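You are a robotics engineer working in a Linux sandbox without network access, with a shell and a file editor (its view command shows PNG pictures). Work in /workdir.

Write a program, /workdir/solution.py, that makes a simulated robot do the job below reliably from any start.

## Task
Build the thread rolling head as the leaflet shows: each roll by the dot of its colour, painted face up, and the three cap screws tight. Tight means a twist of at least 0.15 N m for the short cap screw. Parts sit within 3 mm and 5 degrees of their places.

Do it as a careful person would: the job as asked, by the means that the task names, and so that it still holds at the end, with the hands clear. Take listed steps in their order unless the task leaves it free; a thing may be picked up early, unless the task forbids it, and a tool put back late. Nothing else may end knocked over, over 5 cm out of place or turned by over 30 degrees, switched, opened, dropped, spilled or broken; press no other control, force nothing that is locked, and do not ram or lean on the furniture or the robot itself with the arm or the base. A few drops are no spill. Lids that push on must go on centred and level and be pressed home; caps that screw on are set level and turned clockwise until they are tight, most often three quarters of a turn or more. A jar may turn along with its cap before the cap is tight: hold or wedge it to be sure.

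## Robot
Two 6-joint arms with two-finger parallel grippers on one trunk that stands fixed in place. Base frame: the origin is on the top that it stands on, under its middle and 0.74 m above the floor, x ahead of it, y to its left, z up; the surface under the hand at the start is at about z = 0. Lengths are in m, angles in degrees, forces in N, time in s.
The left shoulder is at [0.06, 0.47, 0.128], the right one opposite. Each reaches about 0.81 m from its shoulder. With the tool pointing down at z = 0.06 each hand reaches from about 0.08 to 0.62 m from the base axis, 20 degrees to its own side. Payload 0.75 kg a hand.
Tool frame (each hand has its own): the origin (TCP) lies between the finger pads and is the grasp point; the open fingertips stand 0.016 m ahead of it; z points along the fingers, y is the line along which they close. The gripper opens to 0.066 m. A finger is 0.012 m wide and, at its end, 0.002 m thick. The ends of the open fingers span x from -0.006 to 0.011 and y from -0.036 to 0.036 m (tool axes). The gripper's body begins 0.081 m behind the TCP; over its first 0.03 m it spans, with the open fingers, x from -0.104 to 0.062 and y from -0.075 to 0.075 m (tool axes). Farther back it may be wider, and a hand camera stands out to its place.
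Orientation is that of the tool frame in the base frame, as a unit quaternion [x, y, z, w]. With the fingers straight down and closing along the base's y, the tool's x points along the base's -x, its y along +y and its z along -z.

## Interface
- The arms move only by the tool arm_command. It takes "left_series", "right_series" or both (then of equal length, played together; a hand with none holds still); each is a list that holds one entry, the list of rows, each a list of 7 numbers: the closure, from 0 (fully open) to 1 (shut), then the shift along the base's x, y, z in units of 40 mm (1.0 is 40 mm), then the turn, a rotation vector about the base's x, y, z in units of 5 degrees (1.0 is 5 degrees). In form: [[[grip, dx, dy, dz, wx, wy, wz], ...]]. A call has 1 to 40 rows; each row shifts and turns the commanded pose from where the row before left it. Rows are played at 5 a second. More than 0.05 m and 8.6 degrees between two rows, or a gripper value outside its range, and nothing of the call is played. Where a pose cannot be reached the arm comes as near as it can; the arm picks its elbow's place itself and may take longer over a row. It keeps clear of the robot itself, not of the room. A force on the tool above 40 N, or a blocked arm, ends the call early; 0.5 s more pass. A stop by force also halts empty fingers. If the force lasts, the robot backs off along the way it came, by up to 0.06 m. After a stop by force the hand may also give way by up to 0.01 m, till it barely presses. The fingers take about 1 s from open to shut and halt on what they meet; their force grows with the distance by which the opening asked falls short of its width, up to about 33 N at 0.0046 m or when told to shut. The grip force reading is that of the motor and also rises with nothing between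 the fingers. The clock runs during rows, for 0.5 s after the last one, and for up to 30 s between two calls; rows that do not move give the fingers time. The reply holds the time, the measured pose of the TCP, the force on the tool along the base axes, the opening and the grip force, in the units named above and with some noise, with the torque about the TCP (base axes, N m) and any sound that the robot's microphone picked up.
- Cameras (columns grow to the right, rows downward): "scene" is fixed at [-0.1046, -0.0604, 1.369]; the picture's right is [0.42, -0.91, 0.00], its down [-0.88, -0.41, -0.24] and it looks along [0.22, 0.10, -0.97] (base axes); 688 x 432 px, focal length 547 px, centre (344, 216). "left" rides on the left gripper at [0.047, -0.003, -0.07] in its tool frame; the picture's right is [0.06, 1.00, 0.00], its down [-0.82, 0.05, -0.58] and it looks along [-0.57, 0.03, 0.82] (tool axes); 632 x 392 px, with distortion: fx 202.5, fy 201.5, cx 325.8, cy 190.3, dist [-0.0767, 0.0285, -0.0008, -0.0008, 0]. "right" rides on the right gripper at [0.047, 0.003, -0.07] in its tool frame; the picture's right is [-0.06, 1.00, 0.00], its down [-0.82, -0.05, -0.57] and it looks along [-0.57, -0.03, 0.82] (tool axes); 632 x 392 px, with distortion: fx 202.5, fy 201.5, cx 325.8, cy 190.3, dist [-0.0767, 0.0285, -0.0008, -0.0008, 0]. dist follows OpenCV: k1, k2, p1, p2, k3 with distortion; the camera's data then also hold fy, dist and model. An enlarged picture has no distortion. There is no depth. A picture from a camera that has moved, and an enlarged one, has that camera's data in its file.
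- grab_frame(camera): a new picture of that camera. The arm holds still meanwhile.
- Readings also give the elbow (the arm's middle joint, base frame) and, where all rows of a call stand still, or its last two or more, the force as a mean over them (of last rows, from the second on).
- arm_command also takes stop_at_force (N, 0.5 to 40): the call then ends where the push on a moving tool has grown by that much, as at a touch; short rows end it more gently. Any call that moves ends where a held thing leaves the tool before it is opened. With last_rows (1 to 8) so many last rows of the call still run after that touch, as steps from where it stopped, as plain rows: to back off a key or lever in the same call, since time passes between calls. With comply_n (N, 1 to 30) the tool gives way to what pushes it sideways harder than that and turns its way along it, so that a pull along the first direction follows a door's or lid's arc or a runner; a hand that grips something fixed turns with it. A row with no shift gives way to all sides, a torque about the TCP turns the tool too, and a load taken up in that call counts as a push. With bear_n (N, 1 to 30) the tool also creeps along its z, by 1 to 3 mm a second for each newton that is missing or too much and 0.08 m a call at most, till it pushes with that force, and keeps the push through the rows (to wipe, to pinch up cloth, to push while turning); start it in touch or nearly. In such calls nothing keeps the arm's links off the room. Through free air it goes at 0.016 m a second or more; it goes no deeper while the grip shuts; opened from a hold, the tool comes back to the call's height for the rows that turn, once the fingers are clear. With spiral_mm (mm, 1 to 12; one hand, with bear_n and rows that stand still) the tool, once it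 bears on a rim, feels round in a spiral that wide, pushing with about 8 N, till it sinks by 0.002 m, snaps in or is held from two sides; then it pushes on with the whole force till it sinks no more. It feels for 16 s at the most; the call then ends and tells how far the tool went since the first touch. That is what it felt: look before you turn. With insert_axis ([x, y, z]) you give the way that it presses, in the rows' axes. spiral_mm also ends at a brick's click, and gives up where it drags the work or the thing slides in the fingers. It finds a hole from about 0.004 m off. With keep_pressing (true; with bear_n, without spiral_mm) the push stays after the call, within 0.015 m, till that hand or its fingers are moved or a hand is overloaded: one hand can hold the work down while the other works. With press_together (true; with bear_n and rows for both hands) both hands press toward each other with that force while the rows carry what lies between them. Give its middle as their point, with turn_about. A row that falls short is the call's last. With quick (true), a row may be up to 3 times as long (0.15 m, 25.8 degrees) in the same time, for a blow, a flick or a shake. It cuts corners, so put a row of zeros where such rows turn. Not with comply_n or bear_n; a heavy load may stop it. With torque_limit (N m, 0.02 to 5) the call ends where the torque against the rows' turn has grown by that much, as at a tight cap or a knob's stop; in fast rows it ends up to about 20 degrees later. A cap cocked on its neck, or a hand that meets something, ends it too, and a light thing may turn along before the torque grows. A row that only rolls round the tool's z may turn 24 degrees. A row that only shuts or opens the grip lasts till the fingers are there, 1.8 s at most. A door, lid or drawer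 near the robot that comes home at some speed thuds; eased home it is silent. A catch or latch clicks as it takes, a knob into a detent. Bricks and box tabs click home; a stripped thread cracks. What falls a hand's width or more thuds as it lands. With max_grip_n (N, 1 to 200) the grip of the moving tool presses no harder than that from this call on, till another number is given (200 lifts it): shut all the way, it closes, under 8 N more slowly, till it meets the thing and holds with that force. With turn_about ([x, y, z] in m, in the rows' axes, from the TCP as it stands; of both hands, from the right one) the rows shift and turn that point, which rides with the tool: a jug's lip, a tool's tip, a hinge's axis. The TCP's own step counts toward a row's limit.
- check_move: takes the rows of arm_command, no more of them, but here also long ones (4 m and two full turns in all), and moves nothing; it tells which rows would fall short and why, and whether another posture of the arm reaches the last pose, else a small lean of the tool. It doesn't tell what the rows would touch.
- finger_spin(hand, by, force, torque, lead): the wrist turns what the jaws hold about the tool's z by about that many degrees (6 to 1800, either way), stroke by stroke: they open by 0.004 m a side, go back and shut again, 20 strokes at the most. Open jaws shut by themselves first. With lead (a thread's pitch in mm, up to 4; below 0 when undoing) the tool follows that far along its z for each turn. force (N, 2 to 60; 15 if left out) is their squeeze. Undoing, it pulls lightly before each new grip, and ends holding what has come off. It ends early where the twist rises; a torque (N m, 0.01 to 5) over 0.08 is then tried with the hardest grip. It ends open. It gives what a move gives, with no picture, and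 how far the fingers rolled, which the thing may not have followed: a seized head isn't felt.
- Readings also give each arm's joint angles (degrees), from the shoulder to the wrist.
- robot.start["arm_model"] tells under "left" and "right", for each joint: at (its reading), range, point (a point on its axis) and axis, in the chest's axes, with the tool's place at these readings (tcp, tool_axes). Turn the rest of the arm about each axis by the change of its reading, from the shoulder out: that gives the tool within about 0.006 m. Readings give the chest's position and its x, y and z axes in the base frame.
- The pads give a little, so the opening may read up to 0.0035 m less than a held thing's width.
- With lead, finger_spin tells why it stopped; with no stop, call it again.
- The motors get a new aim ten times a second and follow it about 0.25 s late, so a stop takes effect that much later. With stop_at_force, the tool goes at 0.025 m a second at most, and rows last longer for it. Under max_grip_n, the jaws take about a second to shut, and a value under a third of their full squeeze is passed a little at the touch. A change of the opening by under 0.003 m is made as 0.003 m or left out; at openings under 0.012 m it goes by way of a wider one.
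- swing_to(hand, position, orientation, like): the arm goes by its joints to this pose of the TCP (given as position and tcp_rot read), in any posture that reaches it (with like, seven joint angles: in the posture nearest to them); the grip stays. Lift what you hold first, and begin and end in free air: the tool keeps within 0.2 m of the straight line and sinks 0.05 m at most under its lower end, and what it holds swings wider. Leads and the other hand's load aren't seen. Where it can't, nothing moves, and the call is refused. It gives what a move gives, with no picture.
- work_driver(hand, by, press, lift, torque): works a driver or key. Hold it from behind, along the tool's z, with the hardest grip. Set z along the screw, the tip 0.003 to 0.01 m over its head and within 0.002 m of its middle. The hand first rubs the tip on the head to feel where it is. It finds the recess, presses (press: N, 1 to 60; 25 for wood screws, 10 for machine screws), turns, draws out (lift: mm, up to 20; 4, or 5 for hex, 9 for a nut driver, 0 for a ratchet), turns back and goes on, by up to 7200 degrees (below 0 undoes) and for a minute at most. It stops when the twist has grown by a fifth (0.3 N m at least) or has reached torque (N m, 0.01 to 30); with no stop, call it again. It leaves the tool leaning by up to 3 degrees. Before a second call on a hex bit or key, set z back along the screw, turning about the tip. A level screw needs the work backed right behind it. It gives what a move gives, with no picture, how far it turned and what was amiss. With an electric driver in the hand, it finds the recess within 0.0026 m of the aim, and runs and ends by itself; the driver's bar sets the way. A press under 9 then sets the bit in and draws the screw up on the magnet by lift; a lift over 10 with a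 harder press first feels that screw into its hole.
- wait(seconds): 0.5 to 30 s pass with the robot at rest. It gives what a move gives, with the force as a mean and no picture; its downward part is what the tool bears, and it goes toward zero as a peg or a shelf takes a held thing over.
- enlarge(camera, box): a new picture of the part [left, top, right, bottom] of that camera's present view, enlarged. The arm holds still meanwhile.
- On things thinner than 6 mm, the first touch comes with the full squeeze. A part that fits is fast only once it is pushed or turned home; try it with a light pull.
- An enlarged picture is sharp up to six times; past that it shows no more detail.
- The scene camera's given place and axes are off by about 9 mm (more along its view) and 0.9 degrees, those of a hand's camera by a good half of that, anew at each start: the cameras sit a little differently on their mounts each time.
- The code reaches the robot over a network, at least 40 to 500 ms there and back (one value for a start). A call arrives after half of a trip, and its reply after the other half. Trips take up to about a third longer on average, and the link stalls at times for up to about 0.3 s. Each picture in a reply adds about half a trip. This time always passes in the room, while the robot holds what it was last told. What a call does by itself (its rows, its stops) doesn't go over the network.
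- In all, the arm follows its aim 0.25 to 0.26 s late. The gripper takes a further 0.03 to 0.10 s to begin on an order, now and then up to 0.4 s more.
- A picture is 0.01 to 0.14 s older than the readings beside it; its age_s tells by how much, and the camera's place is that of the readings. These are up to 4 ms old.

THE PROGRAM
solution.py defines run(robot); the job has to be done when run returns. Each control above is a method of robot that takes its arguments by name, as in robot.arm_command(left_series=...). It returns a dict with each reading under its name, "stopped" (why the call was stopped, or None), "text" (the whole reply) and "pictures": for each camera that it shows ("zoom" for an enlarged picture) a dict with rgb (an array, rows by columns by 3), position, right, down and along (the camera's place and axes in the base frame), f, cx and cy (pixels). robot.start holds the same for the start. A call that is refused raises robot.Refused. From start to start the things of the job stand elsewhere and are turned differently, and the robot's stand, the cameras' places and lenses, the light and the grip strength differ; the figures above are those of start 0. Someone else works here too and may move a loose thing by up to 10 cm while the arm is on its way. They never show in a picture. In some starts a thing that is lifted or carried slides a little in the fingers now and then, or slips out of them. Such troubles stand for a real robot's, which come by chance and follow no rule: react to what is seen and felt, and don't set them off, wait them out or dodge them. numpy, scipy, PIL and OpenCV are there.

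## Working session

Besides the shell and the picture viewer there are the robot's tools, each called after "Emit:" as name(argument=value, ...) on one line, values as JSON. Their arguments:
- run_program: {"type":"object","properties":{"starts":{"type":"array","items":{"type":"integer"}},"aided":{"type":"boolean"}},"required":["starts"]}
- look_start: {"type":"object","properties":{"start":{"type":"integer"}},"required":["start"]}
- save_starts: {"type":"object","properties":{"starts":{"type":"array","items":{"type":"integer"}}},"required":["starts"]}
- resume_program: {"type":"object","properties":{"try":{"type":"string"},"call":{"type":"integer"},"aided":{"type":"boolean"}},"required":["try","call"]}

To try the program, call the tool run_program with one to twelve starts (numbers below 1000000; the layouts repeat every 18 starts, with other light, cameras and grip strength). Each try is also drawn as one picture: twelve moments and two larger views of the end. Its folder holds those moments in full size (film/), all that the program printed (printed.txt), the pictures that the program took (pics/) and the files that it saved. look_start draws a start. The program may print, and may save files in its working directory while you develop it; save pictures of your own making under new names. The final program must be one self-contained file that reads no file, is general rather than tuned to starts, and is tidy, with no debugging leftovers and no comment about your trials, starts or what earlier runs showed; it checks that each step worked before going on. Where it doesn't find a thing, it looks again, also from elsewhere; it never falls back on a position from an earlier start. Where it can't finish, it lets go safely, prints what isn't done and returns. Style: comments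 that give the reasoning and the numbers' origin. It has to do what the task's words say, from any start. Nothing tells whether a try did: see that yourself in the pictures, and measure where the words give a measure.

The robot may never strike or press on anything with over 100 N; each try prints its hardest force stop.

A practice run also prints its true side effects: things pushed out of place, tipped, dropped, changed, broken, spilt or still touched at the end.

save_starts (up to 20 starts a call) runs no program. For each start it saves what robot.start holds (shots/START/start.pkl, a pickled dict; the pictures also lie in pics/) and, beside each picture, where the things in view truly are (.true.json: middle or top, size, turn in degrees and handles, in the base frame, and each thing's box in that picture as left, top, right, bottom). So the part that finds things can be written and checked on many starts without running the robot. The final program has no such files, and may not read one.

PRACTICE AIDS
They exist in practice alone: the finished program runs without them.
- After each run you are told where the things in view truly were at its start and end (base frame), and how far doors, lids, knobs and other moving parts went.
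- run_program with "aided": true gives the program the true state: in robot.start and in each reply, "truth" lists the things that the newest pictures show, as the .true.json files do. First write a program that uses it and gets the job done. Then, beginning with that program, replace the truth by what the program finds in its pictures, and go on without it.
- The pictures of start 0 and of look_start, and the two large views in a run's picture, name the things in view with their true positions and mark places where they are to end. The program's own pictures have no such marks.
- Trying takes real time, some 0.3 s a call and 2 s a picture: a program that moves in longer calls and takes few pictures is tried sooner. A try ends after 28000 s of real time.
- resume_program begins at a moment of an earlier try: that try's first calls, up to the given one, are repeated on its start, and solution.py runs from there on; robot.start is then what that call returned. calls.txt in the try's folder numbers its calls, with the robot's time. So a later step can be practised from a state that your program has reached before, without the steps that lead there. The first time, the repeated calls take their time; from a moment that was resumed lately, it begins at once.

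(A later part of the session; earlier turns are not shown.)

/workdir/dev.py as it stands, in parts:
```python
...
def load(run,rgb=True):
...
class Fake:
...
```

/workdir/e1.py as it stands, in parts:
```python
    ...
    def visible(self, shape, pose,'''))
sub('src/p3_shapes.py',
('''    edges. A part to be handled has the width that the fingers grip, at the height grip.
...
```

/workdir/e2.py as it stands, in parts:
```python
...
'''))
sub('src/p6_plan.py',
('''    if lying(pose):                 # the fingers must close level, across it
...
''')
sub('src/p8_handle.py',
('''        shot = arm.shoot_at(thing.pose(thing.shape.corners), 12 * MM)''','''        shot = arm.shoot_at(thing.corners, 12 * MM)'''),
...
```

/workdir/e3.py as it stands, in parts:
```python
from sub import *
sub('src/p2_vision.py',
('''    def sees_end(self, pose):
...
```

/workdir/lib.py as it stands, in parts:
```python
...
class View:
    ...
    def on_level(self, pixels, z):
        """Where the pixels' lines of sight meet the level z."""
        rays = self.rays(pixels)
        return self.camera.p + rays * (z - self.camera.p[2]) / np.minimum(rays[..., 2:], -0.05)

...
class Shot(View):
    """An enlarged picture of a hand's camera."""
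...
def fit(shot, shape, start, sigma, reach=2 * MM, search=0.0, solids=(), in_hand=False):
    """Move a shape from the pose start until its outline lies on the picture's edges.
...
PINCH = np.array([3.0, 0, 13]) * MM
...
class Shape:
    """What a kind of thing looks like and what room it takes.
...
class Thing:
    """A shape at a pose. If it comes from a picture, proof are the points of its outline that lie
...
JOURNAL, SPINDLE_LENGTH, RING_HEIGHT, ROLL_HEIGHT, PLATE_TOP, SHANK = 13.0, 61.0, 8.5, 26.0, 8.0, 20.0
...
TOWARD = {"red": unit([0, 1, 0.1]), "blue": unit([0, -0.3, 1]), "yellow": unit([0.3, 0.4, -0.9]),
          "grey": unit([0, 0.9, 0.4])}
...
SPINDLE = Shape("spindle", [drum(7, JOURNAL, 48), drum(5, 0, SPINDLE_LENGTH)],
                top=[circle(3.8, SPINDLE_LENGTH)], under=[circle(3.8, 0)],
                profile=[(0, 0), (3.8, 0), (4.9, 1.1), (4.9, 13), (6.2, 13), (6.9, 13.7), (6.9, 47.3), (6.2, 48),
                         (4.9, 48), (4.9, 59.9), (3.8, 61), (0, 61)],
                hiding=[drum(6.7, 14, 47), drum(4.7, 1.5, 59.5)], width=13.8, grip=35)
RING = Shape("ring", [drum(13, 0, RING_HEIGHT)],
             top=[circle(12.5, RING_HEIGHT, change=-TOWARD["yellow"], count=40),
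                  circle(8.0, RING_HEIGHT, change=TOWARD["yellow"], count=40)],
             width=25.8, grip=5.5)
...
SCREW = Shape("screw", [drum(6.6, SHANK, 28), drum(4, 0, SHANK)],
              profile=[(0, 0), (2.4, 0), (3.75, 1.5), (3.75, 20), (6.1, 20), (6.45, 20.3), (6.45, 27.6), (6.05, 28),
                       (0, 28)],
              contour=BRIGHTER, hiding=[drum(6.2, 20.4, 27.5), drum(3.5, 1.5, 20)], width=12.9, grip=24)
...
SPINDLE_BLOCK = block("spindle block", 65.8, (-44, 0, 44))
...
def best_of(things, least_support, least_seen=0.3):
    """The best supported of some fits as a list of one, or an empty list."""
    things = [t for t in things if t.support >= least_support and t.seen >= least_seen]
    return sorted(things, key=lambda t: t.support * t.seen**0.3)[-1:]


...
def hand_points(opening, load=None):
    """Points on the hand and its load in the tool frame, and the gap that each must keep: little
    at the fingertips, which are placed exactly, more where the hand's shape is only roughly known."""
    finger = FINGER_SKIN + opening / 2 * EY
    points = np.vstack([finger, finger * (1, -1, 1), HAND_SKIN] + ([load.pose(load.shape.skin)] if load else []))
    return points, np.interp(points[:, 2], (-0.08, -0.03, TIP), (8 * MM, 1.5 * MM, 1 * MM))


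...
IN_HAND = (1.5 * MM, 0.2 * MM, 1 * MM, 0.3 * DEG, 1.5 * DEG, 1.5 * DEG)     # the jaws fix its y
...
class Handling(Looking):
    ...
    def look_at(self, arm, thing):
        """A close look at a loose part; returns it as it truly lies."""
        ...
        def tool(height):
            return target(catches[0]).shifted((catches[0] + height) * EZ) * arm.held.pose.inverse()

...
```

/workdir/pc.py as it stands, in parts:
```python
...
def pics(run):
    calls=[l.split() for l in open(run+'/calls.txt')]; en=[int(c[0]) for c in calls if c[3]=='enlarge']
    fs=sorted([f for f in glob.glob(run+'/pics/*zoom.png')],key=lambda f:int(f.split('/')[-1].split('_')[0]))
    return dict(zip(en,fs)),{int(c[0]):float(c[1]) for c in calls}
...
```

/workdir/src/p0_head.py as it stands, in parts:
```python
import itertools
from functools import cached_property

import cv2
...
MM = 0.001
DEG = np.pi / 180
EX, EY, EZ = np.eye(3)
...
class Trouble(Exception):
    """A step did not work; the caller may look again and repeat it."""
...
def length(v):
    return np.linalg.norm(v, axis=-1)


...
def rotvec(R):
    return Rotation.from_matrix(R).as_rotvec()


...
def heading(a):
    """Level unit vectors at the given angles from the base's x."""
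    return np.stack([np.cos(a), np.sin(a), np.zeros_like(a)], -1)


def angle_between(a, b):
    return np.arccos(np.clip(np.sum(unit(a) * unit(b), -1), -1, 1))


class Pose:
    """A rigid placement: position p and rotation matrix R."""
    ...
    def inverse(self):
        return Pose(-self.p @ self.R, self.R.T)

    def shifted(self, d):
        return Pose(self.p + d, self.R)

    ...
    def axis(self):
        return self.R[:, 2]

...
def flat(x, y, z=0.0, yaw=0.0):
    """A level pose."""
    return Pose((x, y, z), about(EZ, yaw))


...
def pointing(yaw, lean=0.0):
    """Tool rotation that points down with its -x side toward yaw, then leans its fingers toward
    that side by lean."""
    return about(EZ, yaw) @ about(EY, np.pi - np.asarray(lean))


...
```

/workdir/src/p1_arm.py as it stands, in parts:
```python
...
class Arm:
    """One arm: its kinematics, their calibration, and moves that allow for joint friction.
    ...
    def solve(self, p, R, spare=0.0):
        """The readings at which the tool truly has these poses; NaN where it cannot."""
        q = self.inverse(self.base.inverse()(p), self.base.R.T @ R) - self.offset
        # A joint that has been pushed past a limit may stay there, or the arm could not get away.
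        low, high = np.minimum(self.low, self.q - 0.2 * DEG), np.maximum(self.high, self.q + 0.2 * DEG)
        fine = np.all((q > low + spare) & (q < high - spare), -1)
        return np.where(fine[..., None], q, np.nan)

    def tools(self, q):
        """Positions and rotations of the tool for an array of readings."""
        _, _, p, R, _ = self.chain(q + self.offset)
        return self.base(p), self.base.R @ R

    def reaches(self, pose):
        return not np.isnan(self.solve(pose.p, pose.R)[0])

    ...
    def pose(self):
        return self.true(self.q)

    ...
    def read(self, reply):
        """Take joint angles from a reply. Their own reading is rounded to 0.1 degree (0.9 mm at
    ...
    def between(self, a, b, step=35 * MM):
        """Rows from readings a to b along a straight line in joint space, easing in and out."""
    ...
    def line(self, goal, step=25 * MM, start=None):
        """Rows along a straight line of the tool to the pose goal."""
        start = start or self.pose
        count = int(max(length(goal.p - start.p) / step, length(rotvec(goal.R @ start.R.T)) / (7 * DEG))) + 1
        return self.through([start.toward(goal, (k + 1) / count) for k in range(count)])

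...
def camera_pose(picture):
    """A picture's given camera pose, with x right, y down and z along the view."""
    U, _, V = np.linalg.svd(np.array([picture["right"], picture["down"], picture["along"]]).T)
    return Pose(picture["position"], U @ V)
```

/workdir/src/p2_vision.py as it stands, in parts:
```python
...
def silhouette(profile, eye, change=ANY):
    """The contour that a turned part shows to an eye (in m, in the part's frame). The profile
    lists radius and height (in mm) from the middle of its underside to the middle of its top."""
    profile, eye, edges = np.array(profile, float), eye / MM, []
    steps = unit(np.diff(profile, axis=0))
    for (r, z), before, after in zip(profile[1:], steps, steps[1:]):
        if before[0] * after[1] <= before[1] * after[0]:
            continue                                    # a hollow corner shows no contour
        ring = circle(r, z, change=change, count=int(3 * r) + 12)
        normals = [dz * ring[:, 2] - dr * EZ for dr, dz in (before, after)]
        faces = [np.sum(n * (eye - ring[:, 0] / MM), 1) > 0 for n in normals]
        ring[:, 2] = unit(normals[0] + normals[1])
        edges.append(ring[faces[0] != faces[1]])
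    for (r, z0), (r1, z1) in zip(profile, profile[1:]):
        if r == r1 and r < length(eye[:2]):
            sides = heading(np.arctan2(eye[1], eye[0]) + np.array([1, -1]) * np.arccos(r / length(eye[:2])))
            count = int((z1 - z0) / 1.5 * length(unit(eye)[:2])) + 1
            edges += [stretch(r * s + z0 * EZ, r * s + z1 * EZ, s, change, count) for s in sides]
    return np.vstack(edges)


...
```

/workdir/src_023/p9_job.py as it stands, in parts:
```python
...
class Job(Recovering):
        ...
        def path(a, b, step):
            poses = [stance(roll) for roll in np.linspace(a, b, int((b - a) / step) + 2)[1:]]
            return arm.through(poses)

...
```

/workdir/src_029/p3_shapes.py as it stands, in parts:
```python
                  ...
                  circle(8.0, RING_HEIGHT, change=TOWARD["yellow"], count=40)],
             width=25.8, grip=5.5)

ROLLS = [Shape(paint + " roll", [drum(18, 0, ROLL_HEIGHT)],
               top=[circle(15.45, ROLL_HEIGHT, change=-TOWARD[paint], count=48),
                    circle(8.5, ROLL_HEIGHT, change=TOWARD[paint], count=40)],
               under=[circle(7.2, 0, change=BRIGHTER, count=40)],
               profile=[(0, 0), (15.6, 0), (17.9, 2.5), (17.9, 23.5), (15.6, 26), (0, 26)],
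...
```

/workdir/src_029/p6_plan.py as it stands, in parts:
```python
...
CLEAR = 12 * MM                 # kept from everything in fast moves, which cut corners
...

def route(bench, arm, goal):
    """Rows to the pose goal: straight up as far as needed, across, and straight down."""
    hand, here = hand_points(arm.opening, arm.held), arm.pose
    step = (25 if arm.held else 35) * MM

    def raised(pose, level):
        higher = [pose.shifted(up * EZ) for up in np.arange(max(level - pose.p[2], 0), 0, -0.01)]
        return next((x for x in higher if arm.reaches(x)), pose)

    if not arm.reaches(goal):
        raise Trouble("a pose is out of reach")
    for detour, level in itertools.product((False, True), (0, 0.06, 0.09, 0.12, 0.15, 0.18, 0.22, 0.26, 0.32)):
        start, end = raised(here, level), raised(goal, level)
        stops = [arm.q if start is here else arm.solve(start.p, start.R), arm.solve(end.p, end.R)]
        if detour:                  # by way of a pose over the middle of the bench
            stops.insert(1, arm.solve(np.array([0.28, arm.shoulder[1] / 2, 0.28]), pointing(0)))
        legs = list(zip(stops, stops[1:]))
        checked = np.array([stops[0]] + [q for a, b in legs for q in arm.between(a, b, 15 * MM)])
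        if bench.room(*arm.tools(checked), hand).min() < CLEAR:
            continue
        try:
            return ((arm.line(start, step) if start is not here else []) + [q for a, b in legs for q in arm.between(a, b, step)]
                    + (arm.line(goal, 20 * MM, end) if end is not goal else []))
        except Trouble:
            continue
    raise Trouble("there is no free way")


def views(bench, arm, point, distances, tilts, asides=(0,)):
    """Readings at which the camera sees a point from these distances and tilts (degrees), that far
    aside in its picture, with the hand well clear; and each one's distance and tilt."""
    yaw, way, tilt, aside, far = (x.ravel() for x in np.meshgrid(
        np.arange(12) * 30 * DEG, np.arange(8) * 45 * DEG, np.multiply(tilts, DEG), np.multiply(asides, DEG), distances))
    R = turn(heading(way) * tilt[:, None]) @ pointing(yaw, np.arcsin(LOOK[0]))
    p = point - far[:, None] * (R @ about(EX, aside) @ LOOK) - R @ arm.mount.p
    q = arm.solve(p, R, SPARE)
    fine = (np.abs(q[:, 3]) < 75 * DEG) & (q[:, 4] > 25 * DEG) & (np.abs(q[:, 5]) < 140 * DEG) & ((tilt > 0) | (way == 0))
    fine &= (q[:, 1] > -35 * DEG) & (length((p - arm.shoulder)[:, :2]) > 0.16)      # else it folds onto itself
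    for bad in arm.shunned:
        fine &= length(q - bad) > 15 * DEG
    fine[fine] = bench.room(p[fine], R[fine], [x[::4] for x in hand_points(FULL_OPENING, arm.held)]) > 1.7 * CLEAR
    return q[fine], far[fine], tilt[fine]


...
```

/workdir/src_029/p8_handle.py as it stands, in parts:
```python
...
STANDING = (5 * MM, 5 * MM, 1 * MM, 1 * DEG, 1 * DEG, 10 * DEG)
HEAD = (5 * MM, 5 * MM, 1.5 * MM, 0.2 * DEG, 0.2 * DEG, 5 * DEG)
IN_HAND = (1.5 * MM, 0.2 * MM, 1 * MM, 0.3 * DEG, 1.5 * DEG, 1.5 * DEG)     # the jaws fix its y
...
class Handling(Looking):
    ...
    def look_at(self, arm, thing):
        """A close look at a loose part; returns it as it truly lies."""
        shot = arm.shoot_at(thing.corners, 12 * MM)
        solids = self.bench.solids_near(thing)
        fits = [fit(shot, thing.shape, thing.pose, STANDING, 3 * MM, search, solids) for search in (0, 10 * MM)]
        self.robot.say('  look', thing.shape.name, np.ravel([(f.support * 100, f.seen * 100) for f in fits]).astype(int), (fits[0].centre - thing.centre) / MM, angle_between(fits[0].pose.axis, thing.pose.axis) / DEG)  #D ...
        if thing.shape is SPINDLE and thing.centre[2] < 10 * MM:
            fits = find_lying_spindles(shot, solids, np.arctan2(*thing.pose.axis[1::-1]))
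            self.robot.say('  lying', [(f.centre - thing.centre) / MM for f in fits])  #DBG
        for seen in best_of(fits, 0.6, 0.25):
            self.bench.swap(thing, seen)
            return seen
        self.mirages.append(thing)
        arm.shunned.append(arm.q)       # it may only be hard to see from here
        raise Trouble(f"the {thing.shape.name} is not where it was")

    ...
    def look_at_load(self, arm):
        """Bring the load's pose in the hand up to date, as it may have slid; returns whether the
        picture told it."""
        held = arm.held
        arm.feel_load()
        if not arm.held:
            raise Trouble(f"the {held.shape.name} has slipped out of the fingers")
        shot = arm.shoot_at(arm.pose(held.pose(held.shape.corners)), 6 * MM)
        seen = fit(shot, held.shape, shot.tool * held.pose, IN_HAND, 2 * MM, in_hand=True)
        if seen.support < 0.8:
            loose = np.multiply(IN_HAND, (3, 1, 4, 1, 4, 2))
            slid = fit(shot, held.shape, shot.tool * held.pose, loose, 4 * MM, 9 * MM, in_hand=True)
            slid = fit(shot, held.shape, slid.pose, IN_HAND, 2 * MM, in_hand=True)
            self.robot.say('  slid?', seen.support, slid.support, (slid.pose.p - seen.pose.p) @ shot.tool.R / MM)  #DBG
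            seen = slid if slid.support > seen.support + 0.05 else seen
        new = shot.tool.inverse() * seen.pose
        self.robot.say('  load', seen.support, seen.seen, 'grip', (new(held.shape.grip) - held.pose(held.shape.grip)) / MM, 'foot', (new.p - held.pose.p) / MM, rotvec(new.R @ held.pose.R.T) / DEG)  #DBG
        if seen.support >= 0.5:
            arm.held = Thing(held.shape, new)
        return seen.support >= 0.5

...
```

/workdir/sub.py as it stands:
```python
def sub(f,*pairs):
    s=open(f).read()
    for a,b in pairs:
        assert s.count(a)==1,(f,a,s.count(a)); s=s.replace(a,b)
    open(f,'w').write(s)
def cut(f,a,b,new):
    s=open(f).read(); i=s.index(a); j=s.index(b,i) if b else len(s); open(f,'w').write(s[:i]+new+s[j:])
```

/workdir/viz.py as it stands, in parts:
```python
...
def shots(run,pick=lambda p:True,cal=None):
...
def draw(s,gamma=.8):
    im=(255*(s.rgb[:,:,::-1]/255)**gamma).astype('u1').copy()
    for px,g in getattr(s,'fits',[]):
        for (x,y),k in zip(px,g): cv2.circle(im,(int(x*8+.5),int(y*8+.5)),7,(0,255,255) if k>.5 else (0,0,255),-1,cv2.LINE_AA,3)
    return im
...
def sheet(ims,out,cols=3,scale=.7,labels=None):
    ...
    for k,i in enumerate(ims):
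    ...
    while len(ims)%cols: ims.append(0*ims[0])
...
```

View /workdir/v/a.png

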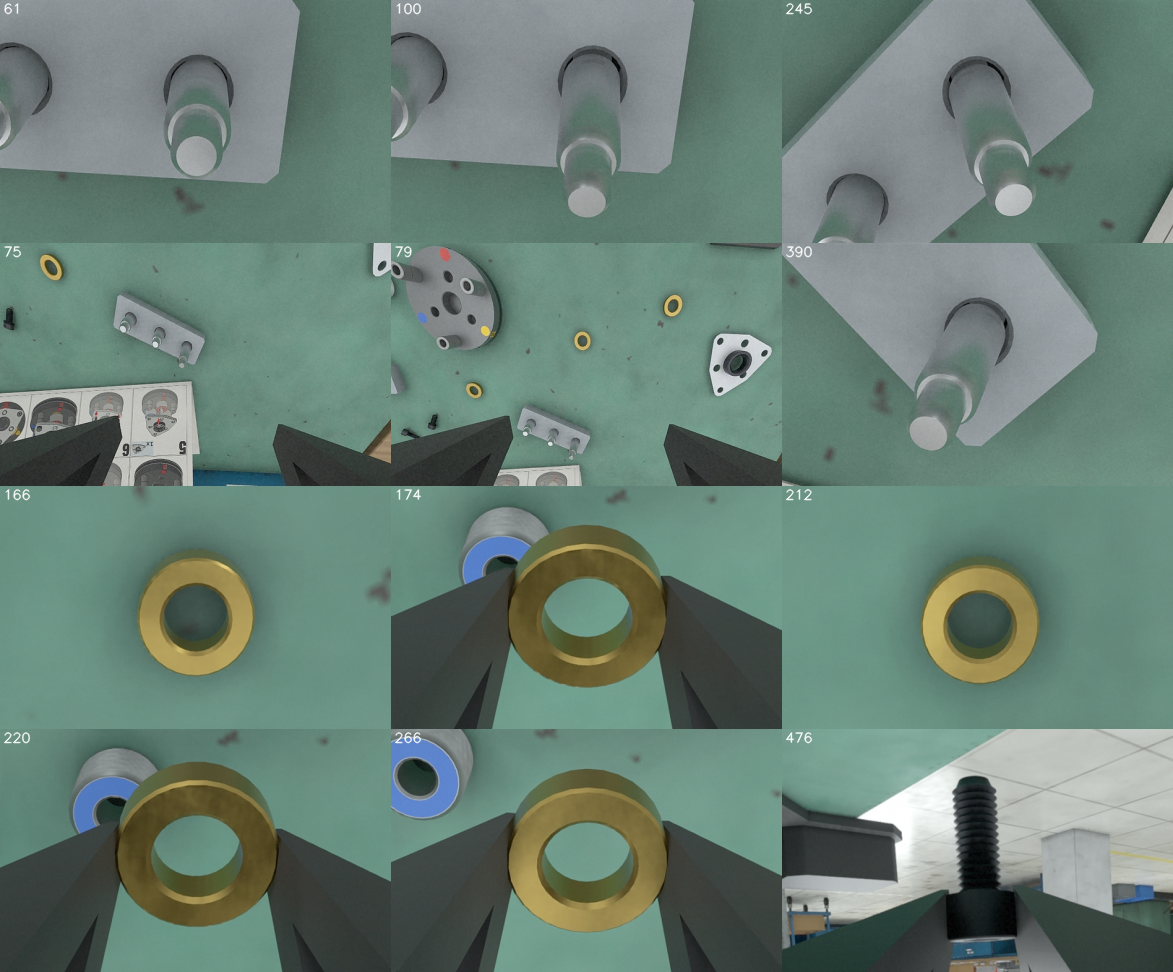

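```bash
cd /workdir; cat > nl.py <<'E'
"""offline shots from a run without a log (uncalibrated: nominal camera pose)"""
from viz import *; from pc import pics; import json
lg0,_=pickle.load(open('runs/027_start60/log.pkl','rb'))
def shot(run,call,hand='left',opening=.066,cast=None):
    P,T=pics(run); f=P[call]; p=json.load(open(f[:-3]+'json')); p['rgb']=cv2.imread(f)[:,:,::-1].copy()
    a=Arm(Fake(lg0),hand); tool=camera_pose(p)*a.read_mount.inverse(); a.q=a.inverse(tool.p,tool.R); a.calibrated=True; a.opening=opening
    return Shot(p,a)
E
cat > t8.py <<'E'
from nl import *
run='runs/029_start111'; ims=[]
for c in (174,220,266):
    s=shot(run,c,opening=.0245); best=None
    for lean in (-30,-15,0,15,30):
        R=pointing(0,lean*DEG).T; pose=Pose(PINCH-R@RING.grip,R)
        f=fit(s,RING,s.tool*pose,np.multiply(IN_HAND,(3,10,4,1,4,2)),4*MM,9*MM,in_hand=True); f=fit(s,RING,f.pose,np.multiply(IN_HAND,(1,3,1,1,1,1)),2*MM,in_hand=True)
        print(c,lean,round(f.support,2),round(f.seen,2),((s.tool.inverse()*f.pose)(RING.grip)/MM).round(1),(s.tool.inverse()*f.pose).axis.round(2))
        if not best or f.support>best[0]: best=(f.support,s.fits[-1])
    s.fits=[best[1]]; ims.append(draw(s)); print(s.tool.axis)
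sheet(ims,'v/a.png',2,.9)
E
python3 t8.py
```

```text
174 -30 0.36 0.92 [-1.2  1.6 11.7] [ 0.38  0.   -0.92]
174 -15 0.52 0.9 [-2.8  1.7 22.1] [ 0.42  0.   -0.91]
174 0 0.51 0.9 [-2.1  1.6 21.3] [ 0.31  0.   -0.95]
174 15 0.46 0.9 [-2.9  2.  21. ] [ 0.01 -0.   -1.  ]
174 30 0.26 0.9 [ 0.7  2.5 17.4] [-0.35 -0.   -0.94]
[ 0.02504132 -0.02388016 -0.99940116]
220 -30 0.57 0.9 [-0.3  1.7 21.7] [ 0.57 -0.   -0.82]
220 -15 0.56 0.9 [-0.5  1.7 22.6] [ 0.49  0.   -0.87]
220 0 0.52 0.9 [-0.3  1.6 22.7] [ 0.37  0.   -0.93]
220 15 0.38 0.91 [-2.2  1.4 25.3] [-0.01 -0.   -1.  ]
220 30 0.31 0.99 [ 5.9 -0.1 13. ] [-0.39 -0.01 -0.92]
[ 0.02503256 -0.02896039 -0.99926706]
266 -30 0.55 0.9 [-2.   1.8 20. ] [ 0.59 -0.02 -0.81]
266 -15 0.54 0.9 [-0.9  1.8 19.2] [ 0.29 -0.   -0.96]
266 0 0.74 0.9 [-3.   2.  20.6] [ 0.  0. -1.]
266 15 0.74 0.9 [-3.   2.  20.5] [-0.  0. -1.]
266 30 0.74 0.9 [-3.   2.  20.5] [-0.  0. -1.]
[ 0.02898389 -0.01906985 -0.99939796]
```

View /workdir/v/a.png

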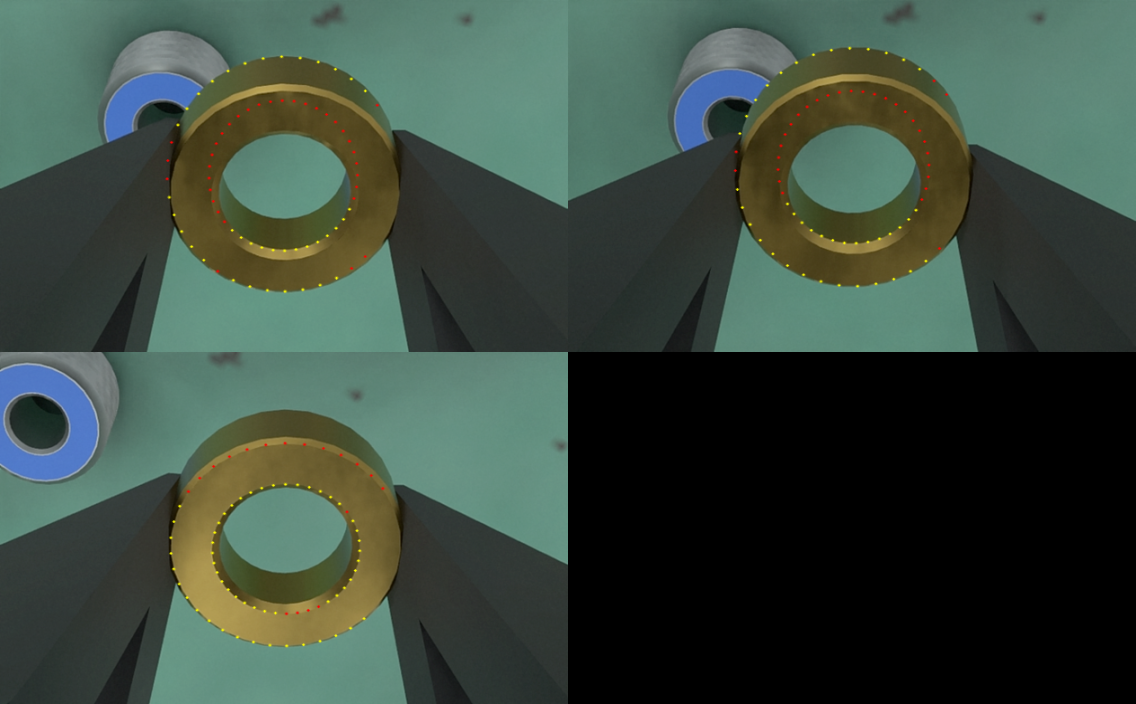

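```bash
cd /workdir; python3 - <<'E'
from sub import *
sub('src/p2_vision.py',('        if r == r1 and r < length(eye[:2]):','        if r == r1 and z0 < z1 and r < length(eye[:2]):'))
E
./build.sh m_job.py; cat > t9.py <<'E'
from nl import *; import glob,os
if not os.path.exists('v/rings.pkl'):
    out=[]
    for run in sorted(glob.glob('runs/027_start*'))+sorted(glob.glob('runs/026_start4*')):
        lg,notes=pickle.load(open(run+'/log.pkl','rb'))
        L=[int(l[1:].split()[0]) for l in open(run+'/say.txt') if '  load' in l]
        H={i:k['held'] for i,a,k in notes if a[0]=='fits' and k['held'] and k['held'][0]=='ring' and i in L}
        _,_,A,S=shots(run,lambda p:p['i'] in H)
        for s in S:
            s.arm.robot=None; s.arm.lens={'f':s.arm.lens['f']}; s.arm.reply=None; del s.p; out.append((s,Pose(*H[s_i][1][1:]) if (s_i:=None) else None))
        for k,i in enumerate(sorted(H)): out[len(out)-len(H)+k]=(out[len(out)-len(H)+k][0],Pose(*H[i][1][1:]))
    pickle.dump(out,open('v/rings.pkl','wb'))
D=pickle.load(open('v/rings.pkl','rb')); print(len(D))
def model(rb,c,ro,co,top=False):
    H=RING_HEIGHT; prof=[(rb,H-c),(rb,c),(8,0),(ro-co,0),(ro,co),(ro,H-co),(ro-co,H),(8,H),(rb,H-c),(rb,c)]
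    return Shape('ring',RING.solids,top=[RING.top] if top else (),profile=prof,contour=-TOWARD['yellow'],width=25.8,grip=5.5)
old=[fit(s,RING,s.tool*h,IN_HAND,2*MM,in_hand=True) for s,h in D]
print('old',np.percentile([f.support for f in old],(0,5,25,50)).round(2))
for args in ((7.3,.7,12.95,.5),(7.1,.8,12.95,.5),(7.0,.9,12.95,.7),(7.1,.8,12.8,.5),(7.1,.8,12.95,.5,True)):
    M=model(*args); new=[fit(s,M,s.tool*h,IN_HAND,2*MM,in_hand=True) for s,h in D]
    d=np.array([np.r_[(n.pose.p-o.pose.p)@s.tool.R/MM,(rotvec(n.pose.R@o.pose.R.T)@s.tool.R/DEG)[1]] for n,o,(s,h) in zip(new,old,D) if o.support>.8])
    print(args,np.percentile([f.support for f in new],(0,5,25,50)).round(2),d.mean(0).round(2),d.std(0).round(2))
E
python3 t9.py
```

```text
55
old [0.65 0.68 0.71 0.74]
(7.3, 0.7, 12.95, 0.5) [0.61 0.68 0.78 0.85] [-0.7   0.04  1.49 -0.18] [0.26 0.04 0.5  2.54]
(7.1, 0.8, 12.95, 0.5) [0.56 0.63 0.76 0.81] [-0.75 -0.    1.47 -0.98] [0.29 0.08 0.51 2.66]
(7.0, 0.9, 12.95, 0.7) [0.5  0.61 0.72 0.79] [-0.6   0.01  1.16 -0.87] [0.36 0.05 0.71 2.56]
(7.1, 0.8, 12.8, 0.5) [0.57 0.67 0.78 0.83] [-0.31 -0.    0.62 -0.89] [0.31 0.03 0.53 2.57]
(7.1, 0.8, 12.95, 0.5, True) [0.66 0.68 0.72 0.76] [-0.2   0.    0.6   0.13] [0.33 0.06 0.11 2.01]
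```

```bash
cd /workdir; cat > t9b.py <<'E'
exec(open('t9.py').read().split("for args in")[0])
print('old vs expected',np.mean([(o.pose(RING.grip)-(s.tool*h)(RING.grip))@s.tool.R/MM for o,(s,h) in zip(old,D)],0).round(2))
for args in ((7.3,.7,12.7,.5),(7.3,.7,12.8,.7),(7.4,.6,12.8,.5),(7.3,.5,12.8,.5),(7.5,.5,12.95,.5),(7.4,.6,12.95,.8),(7.2,.8,12.7,.5),(7.3,.7,12.8,.5,True)):
    M=model(*args); new=[fit(s,M,s.tool*h,IN_HAND,2*MM,in_hand=True) for s,h in D]
    d=np.array([np.r_[(n.pose.p-o.pose.p)@s.tool.R/MM,(rotvec(n.pose.R@o.pose.R.T)@s.tool.R/DEG)[1],(rotvec(n.pose.R@(s.tool*h).R.T)@s.tool.R/DEG)[1],(rotvec(o.pose.R@(s.tool*h).R.T)@s.tool.R/DEG)[1]] for n,o,(s,h) in zip(new,old,D)])
    print(args,np.percentile([f.support for f in new],(0,5,25,50)).round(2),np.median(d,0).round(2),d.std(0).round(2))
M=model(7.3,.7,12.8,.7); ims=[]
for s,h in D[::10]:
    s.fits=[]; fit(s,M,s.tool*h,IN_HAND,2*MM,in_hand=True); ims.append(draw(s))
sheet(ims[:4],'v/a.png',2,.95)
E
python3 t9b.py
```

```text
55
old [0.65 0.68 0.71 0.74]
old vs expected [0.11 0.01 0.3 ]
(7.3, 0.7, 12.7, 0.5) [0.68 0.75 0.81 0.86] [-0.15  0.    0.06 -2.3  -2.3  -0.13] [0.23 0.04 0.32 1.85 1.29 1.  ]
(7.3, 0.7, 12.8, 0.7) [0.67 0.73 0.8  0.86] [-0.25 -0.    0.18 -2.41 -2.44 -0.13] [0.24 0.05 0.38 1.8  1.26 1.  ]
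(7.4, 0.6, 12.8, 0.5) [0.67 0.73 0.79 0.86] [-0.43  0.01  0.59 -2.24 -2.26 -0.13] [0.22 0.05 0.31 1.79 1.23 1.  ]
(7.3, 0.5, 12.8, 0.5) [0.68 0.72 0.8  0.85] [-0.52  0.01  0.65 -3.13 -3.25 -0.13] [0.22 0.05 0.3  1.9  1.34 1.  ]
(7.5, 0.5, 12.95, 0.5) [0.69 0.71 0.8  0.85] [-0.85  0.05  1.41 -2.2  -2.26 -0.13] [0.22 0.08 0.31 1.81 1.25 1.  ]
(7.4, 0.6, 12.95, 0.8) [0.66 0.72 0.79 0.85] [-0.57  0.02  0.78 -2.34 -2.38 -0.13] [0.24 0.06 0.44 1.71 1.16 1.  ]
(7.2, 0.8, 12.7, 0.5) [0.68 0.72 0.8  0.85] [-0.19 -0.01  0.08 -2.63 -2.78 -0.13] [0.22 0.04 0.32 1.74 1.22 1.  ]
(7.3, 0.7, 12.8, 0.5, True) [0.66 0.71 0.74 0.77] [-0.29  0.01  0.35 -1.45 -1.57 -0.13] [0.24 0.04 0.25 1.53 1.07 1.  ]
```

View /workdir/v/a.png

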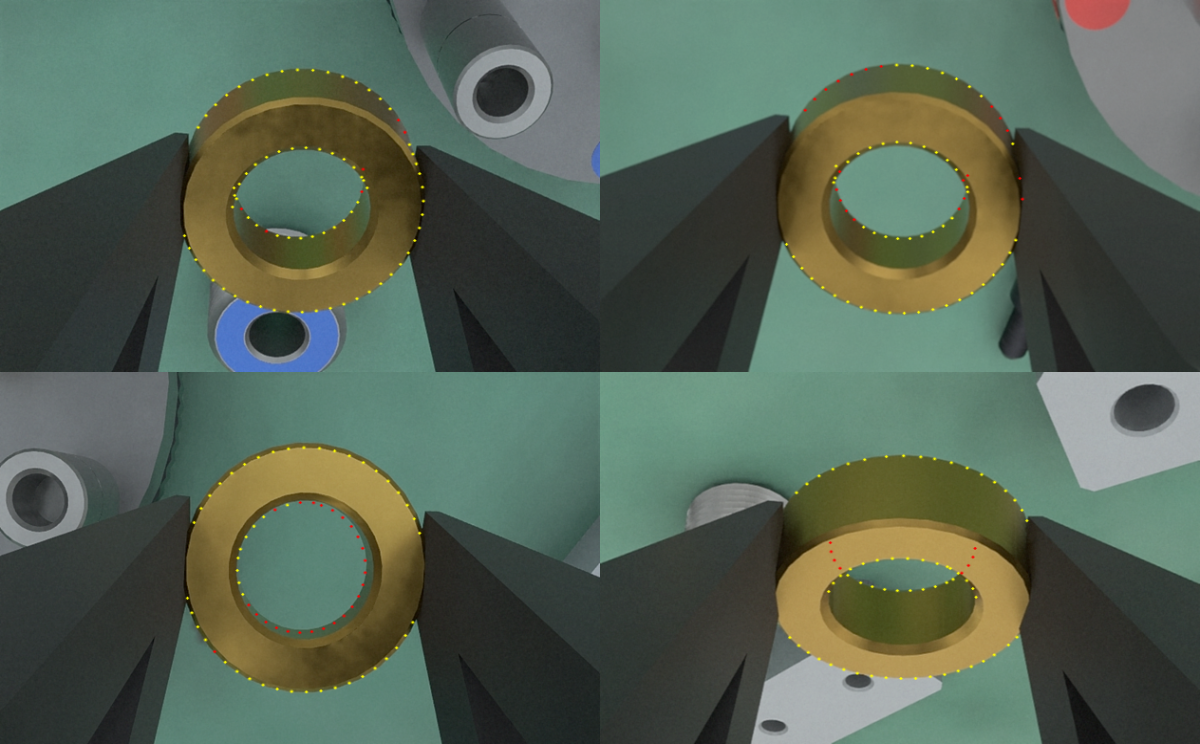

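```bash
cd /workdir; cat > t9c.py <<'E'
exec(open('t9.py').read().split("for args in")[0])
def model(rb,c,ro,co,z0,top=False):
    H=RING_HEIGHT; prof=[(rb,H-c),(rb,z0+c),(rb+c,z0),(ro-co,z0),(ro,z0+co),(ro,H-co),(ro-co,H),(rb+c,H),(rb,H-c),(rb,z0+c)]
    return Shape('ring',RING.solids,top=[RING.top] if top else (),profile=prof,contour=-TOWARD['yellow'],width=25.8,grip=5.5)
X=[shot('runs/029_start111',c,opening=.0245) for c in (174,220,266)]
R=pointing(0).T; h0=Pose(np.array([-3,2,20.5])*MM-R@RING.grip,R)
for args in ((7.2,.8,12.85,.7,.5),(7.2,.8,12.85,.7,.3),(7.2,.8,12.95,.8,.5),(7.1,.9,12.85,.6,.5),(7.2,.8,12.85,.7,.5,True)):
    M=model(*args); new=[fit(s,M,s.tool*h,IN_HAND,2*MM,in_hand=True) for s,h in D]
    d=np.array([np.r_[(n.pose.p-o.pose.p)@s.tool.R/MM,(rotvec(n.pose.R@o.pose.R.T)@s.tool.R/DEG)[1],(rotvec(n.pose.R@(s.tool*h).R.T)@s.tool.R/DEG)[1],(rotvec(o.pose.R@(s.tool*h).R.T)@s.tool.R/DEG)[1]] for n,o,(s,h) in zip(new,old,D)])
    print(args,np.percentile([f.support for f in new],(0,5,25,50)).round(2),np.median(d,0).round(2),d.std(0).round(2),[round(fit(s,M,s.tool*h0,np.multiply(IN_HAND,(1,3,1,1,1,1)),2*MM,in_hand=True).support,2) for s in X])
print([round(fit(s,RING,s.tool*h0,np.multiply(IN_HAND,(1,3,1,1,1,1)),2*MM,in_hand=True).support,2) for s in X])
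E
python3 t9c.py | sed 's/np.float64//g'; grep -h "  load" runs/02[67]_*/say.txt | wc -l; python3 - <<'E'
import glob,re,numpy as np
S={}
for f in glob.glob('/workdir/runs/02[678]_*/say.txt'):
    k=None
    for l in open(f):
        m=re.search(r'\] (fetch|hand over|deliver) (\w+ roll|\w+)',l)
        if m: k=m.group(2).split()[-1]
        m=re.search(r'\]   (load|look \D+) \[?([\d.]+)',l)
        if m:
            v=float(m.group(2)) if m.group(1)=='load' else max(map(int,re.search(r'\[([\d ]+)\]',l[l.index('look'):]).group(1).split()[::2]))/100
            S.setdefault((m.group(1).split()[0],k),[]).append(v)
for k,v in sorted(S.items(),key=str): print(k,len(v),np.percentile(v,(0,2,5,25,50)).round(2))
E
```

```text
55
old [0.65 0.68 0.71 0.74]
(7.2, 0.8, 12.85, 0.7, 0.5) [0.62 0.69 0.79 0.84] [-0.1  -0.01  0.1  -2.02 -2.   -0.13] [0.34 0.05 0.59 1.62 1.19 1.  ] [(0.78), (0.51), (0.77)]
(7.2, 0.8, 12.85, 0.7, 0.3) [0.62 0.68 0.79 0.84] [-0.25 -0.    0.25 -2.43 -2.38 -0.13] [0.29 0.05 0.5  1.66 1.21 1.  ] [(0.77), (0.51), (0.78)]
(7.2, 0.8, 12.95, 0.8, 0.5) [0.59 0.67 0.78 0.84] [-0.28 -0.    0.4  -2.3  -2.26 -0.13] [0.37 0.06 0.65 1.61 1.19 1.  ] [(0.8), (0.49), (0.76)]
(7.1, 0.9, 12.85, 0.6, 0.5) [0.59 0.68 0.78 0.83] [-0.24 -0.01  0.35 -2.65 -2.64 -0.13] [0.32 0.05 0.53 1.62 1.24 1.  ] [(0.79), (0.48), (0.75)]
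(7.2, 0.8, 12.85, 0.7, 0.5, True) [0.69 0.7  0.73 0.78] [-0.   -0.01 -0.04 -1.9  -1.82 -0.13] [0.27 0.04 0.39 1.6  1.17 1.  ] [(0.63), (0.29), (0.74)]
[(0.48), (0.46), (0.74)]
367
('load', 'plate') 26 [0.65 0.66 0.66 0.68 0.7 ]
('load', 'ring') 88 [0.62 0.64 0.66 0.72 0.75]
('load', 'roll') 100 [0.15 0.79 0.8  0.85 0.89]
('load', 'screw') 123 [0.27 0.43 0.73 0.86 0.9 ]
('load', 'spindle') 105 [0.76 0.78 0.8  0.85 0.88]
('look', 'plate') 35 [0.02 0.58 0.84 0.87 0.88]
('look', 'ring') 89 [0.72 0.82 0.86 0.97 1.  ]
('look', 'roll') 103 [0.   0.56 0.84 0.98 1.  ]
('look', 'screw') 125 [0.   0.37 0.55 0.88 0.9 ]
('look', 'spindle') 141 [0.05 0.14 0.19 0.86 0.96]
```

```bash
cd /workdir; cat > /tmp/e5.py <<'E'
from sub import *
cut('src/p6_plan.py','def route(bench, arm, goal):','def views(','''def route(bench, arm, goal):
    """Rows to the pose goal: straight up as far as needed, across, and straight down. Beside
    something tall no way may be fully clear; then the roomiest is taken slowly."""
    hand, here = hand_points(arm.opening, arm.held), arm.pose

    def raised(pose, level):
        higher = [pose.shifted(up * EZ) for up in np.arange(max(level - pose.p[2], 0), 0, -0.01)]
        return next((x for x in higher if arm.reaches(x)), pose)

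    def rows(start, stops, end, step):
        return ((arm.line(start, step) if start is not here else [])
                + [q for a, b in zip(stops, stops[1:]) for q in arm.between(a, b, step)]
                + (arm.line(goal, min(step, 20 * MM), end) if end is not goal else []))

    if not arm.reaches(goal):
        raise Trouble("a pose is out of reach")
    most, way = min(bench.room(here.p[None], here.R[None], hand)[0] - 2 * MM, 3 * MM), None
    for detour, level in itertools.product((False, True), (0, 0.06, 0.09, 0.12, 0.15, 0.18, 0.22, 0.26, 0.32)):
        start, end = raised(here, level), raised(goal, level)
        stops = [arm.q if start is here else arm.solve(start.p, start.R), arm.solve(end.p, end.R)]
        if detour:                  # by way of a pose over the middle of the bench
            stops.insert(1, arm.solve(np.array([0.28, arm.shoulder[1] / 2, 0.28]), pointing(0)))
        checked = np.array([stops[0]] + [q for a, b in zip(stops, stops[1:]) for q in arm.between(a, b, 15 * MM)])
        room = bench.room(*arm.tools(checked), hand).min()
        with suppress(Trouble):
            if room >= CLEAR:
                return rows(start, stops, end, (25 if arm.held else 35) * MM)
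            if room > most:
                way, most = rows(start, stops, end, 12 * MM), room
    if way is None:
        raise Trouble("there is no free way")
    arm.robot.say('  cramped way', most / MM)  #DBG
    return way


''')
sub('src/p0_head.py',('import itertools\n','import itertools\nfrom contextlib import suppress\n'))
sub('src/p3_shapes.py',('''             width=25.8, grip=5.5)
''','''             width=25.8, grip=5.5)
# In the fingers its face may mirror the dark hand; then its contour and its bore show it better.
RING_CONTOUR = Shape("ring", RING.solids, contour=-TOWARD["yellow"],
                     profile=[(7.3, 7.8), (7.3, 0.9), (8, 0.2), (12.2, 0.2), (12.75, 0.7), (12.75, 8), (12.2, 8.5),
                              (8, 8.5), (7.3, 7.8), (7.3, 0.9)])
'''))
sub('src/p2_vision.py',('''    lists radius and height (in mm) from the middle of its underside to the middle of its top."""''','''    lists radius and height (in mm), outward along its underside and inward along its top."""'''))
cut('src/p8_handle.py','        seen = fit(shot, held.shape, shot.tool * held.pose, IN_HAND, 2 * MM, in_hand=True)','        new = shot.tool.inverse() * seen.pose','''        start, loose = shot.tool * held.pose, np.multiply(IN_HAND, (3, 1, 4, 1, 4, 2))
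        for shape in [held.shape] + [RING_CONTOUR] * (held.shape is RING):
            seen = fit(shot, shape, start, IN_HAND, 2 * MM, in_hand=True)
            if seen.support < 0.8:
                slid = fit(shot, shape, start, loose, 4 * MM, 9 * MM, in_hand=True)
                slid = fit(shot, shape, slid.pose, IN_HAND, 2 * MM, in_hand=True)
                self.robot.say('  slid?', seen.support, slid.support, (slid.pose.p - seen.pose.p) @ shot.tool.R / MM)  #DBG
                seen = slid if slid.support > seen.support + 0.05 else seen
            if seen.support >= 0.6:
                break
''')
sub('src/p8_handle.py',('''        for seen in best_of(fits, 0.6, 0.25):
''','''        elif not best_of(fits, 0.7, 0.25):      # it may lean, in its hole or on something small
            leaning = fit(shot, thing.shape, thing.pose, LEANING, 8 * MM, solids=solids)
            fits += best_of([fit(shot, thing.shape, leaning.pose, LEANING, 2 * MM, solids=solids)], 0.7, 0.25)
            self.robot.say('  leaning?', [(f.support, angle_between(f.pose.axis, thing.pose.axis) / DEG, (f.centre - thing.centre) / MM) for f in fits[2:]])  #DBG
        for seen in best_of(fits, 0.6, 0.25):
'''),
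('HEAD = (5 * MM, 5 * MM, 1.5 * MM','LEANING = (5 * MM, 5 * MM, 1.5 * MM, 8 * DEG, 8 * DEG, 10 * DEG)\nHEAD = (5 * MM, 5 * MM, 1.5 * MM'))
E
python3 /tmp/e5.py; sed -i 's/^ON_LEANING/LEANING/' src/p8_handle.py; sed -n 1,16p src/p8_handle.py; ./build.sh m_job.py
```

```text
# ---------------------------------------------------------------- taking and placing parts

# How far a thing may stray from where it is expected: along, then about x, y and z.
STANDING = (5 * MM, 5 * MM, 1 * MM, 1 * DEG, 1 * DEG, 10 * DEG)
LEANING = (5 * MM, 5 * MM, 1.5 * MM, 8 * DEG, 8 * DEG, 10 * DEG)
HEAD = (5 * MM, 5 * MM, 1.5 * MM, 0.2 * DEG, 0.2 * DEG, 5 * DEG)
IN_HAND = (1.5 * MM, 0.2 * MM, 1 * MM, 0.3 * DEG, 1.5 * DEG, 1.5 * DEG)     # the jaws fix its y
PLAY = (2 * MM, 2 * MM, 0.3 * MM, 0.2 * DEG, 0.2 * DEG, 3 * DEG)            # the plate on its spindles
ON_HEAD = (1 * MM, 1 * MM, 4 * MM, 1.5 * DEG, 1.5 * DEG, 3 * DEG)
COCKED = (1 * MM, 1 * MM, 4 * MM, 8 * DEG, 8 * DEG, 3 * DEG)
# The share of its outline that a part on the head must show. A roll's grey flank is lost there.
SEATED_SUPPORT = {SPINDLE: 0.55, RING: 0.7, PLATE: 0.55, SCREW: 0.65, **dict.fromkeys(ROLLS, 0.4)}

# Heights above its seat at which a part can catch on its way down: the hole's rim, the spindle's
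```

```bash
cd /workdir; cat > t10.py <<'E'
from nl import *; from off2 import ck
run='runs/029_start103'
blockpose=flat(.433,.215,0,-112*DEG)
ims=[]
J=ck('runs/028_start75',83 if 0 else int(sorted(__import__('glob').glob('runs/028_start75/ck_*'),key=len)[0].split('_')[-1][:-4]))
P,T=pics(run); calls=[100,245,390,579,718,869]
print([c for c in P if c+1 in (580,719,870,1009,1154)])
for c in [61]+calls:
    s=shot(run,c)
    # place the block by the spindle's hole as seen: shift so that the picture's middle is the spindle
    centre=s.on_level(s.size/2,.0355); start=Pose((centre[0],centre[1],.005))
    if c==61: f=fit(s,SPINDLE,start,(.02,.02,.02,.05,.05,.1),3*MM,10*MM); print(f.support,f.pose.p/MM,f.pose.axis)
    blk=Thing(SPINDLE_BLOCK,flat(*(start.p+.044*heading(-112*DEG))[:2],0,-112*DEG))
    th=Thing(SPINDLE,start); s.arm.shoot_at=lambda *a:s
    J.bench.things=[blk,th]; J.mirages=[]
    try: r=J.look_at(s.arm,th); print(c,'ok',r.support,angle_between(r.pose.axis,EZ)/DEG)
    except Trouble as e: print(c,e)
    s.fits=s.fits[-1:]; ims.append(draw(s))
sheet(ims[:6],'v/a.png',3,.62)
# route
run='runs/029_start111'; s=shot(run,477,'right',.0115); a=J.right
a.offset=np.zeros(6); a.base=Pose(); a.q=s.q; a.opening=.0115
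a.held=Thing(SCREW,a.pose.inverse()*Pose((.09,.025,.108)))
print(a.pose.p,a.pose.axis,a.q/DEG)
J.bench.things=[]; J.bench.head=Thing(J.bench.head.shape,flat(.186,.166))
for d in (0,3,6,9):
    a.q=a.solve(s.tool.p-d*MM*EX,s.tool.R)
    print(d,J.bench.room(a.pose.p[None],a.pose.R[None],hand_points(a.opening,a.held))/MM,len(route(J.bench,a,Pose((.28,-.49,.27),pointing(0)))))
E
python3 t10.py 2>&1 | sed 's/np.float64//g' | cut -c1-200
```

```text
[579, 718, 869, 1008, 1153]
0.9042685805940036 [443.17199218 256.14010126   9.06289111] [0.05000773 0.00136979 0.99874789]
  look spindle [91 60 92 60] [-2.7  1.6  2.2] 1.481964836188883
61 ok 0.9290571936287664 1.5687188154053155
  look spindle [54 61 53 60] [-0.6  1.   0.6] 0.6045856248991677
  leaning? []
100 the spindle is not where it was
  look spindle [29 62 50 62] [ 0.6  1.2 -0.3] 0.766080940225839
  leaning? []
245 the spindle is not where it was
  look spindle [20 62 52 60] [ 1.   1.1 -0.4] 1.7514476610933416
  leaning? []
390 the spindle is not where it was
  look spindle [12 60 37 60] [ 0.3  1.2 -0.1] 0.29830368612201025
  leaning? []
579 the spindle is not where it was
  look spindle [22 62 52 62] [-0.5 -1.4  0. ] 0.8958836536625211
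  leaning? []
718 the spindle is not where it was
  look spindle [50 61 47 60] [ 0.7  1.7 -0.5] 1.0764474186545512
  leaning? []
869 the spindle is not where it was
[0.09380207 0.02234936 0.14290364] [-0.56643785  0.64633787 -0.51126855] [  67.97225162   15.11122157  106.43309191   73.08458541   53.34157981
 -104.95660412]
0 [17.4972845] 27
3 [14.725646] 27
  cramped way 11.954007502838621
6 [11.9540075] 61
  cramped way 9.18236900283863
9 [9.182369] 55
```

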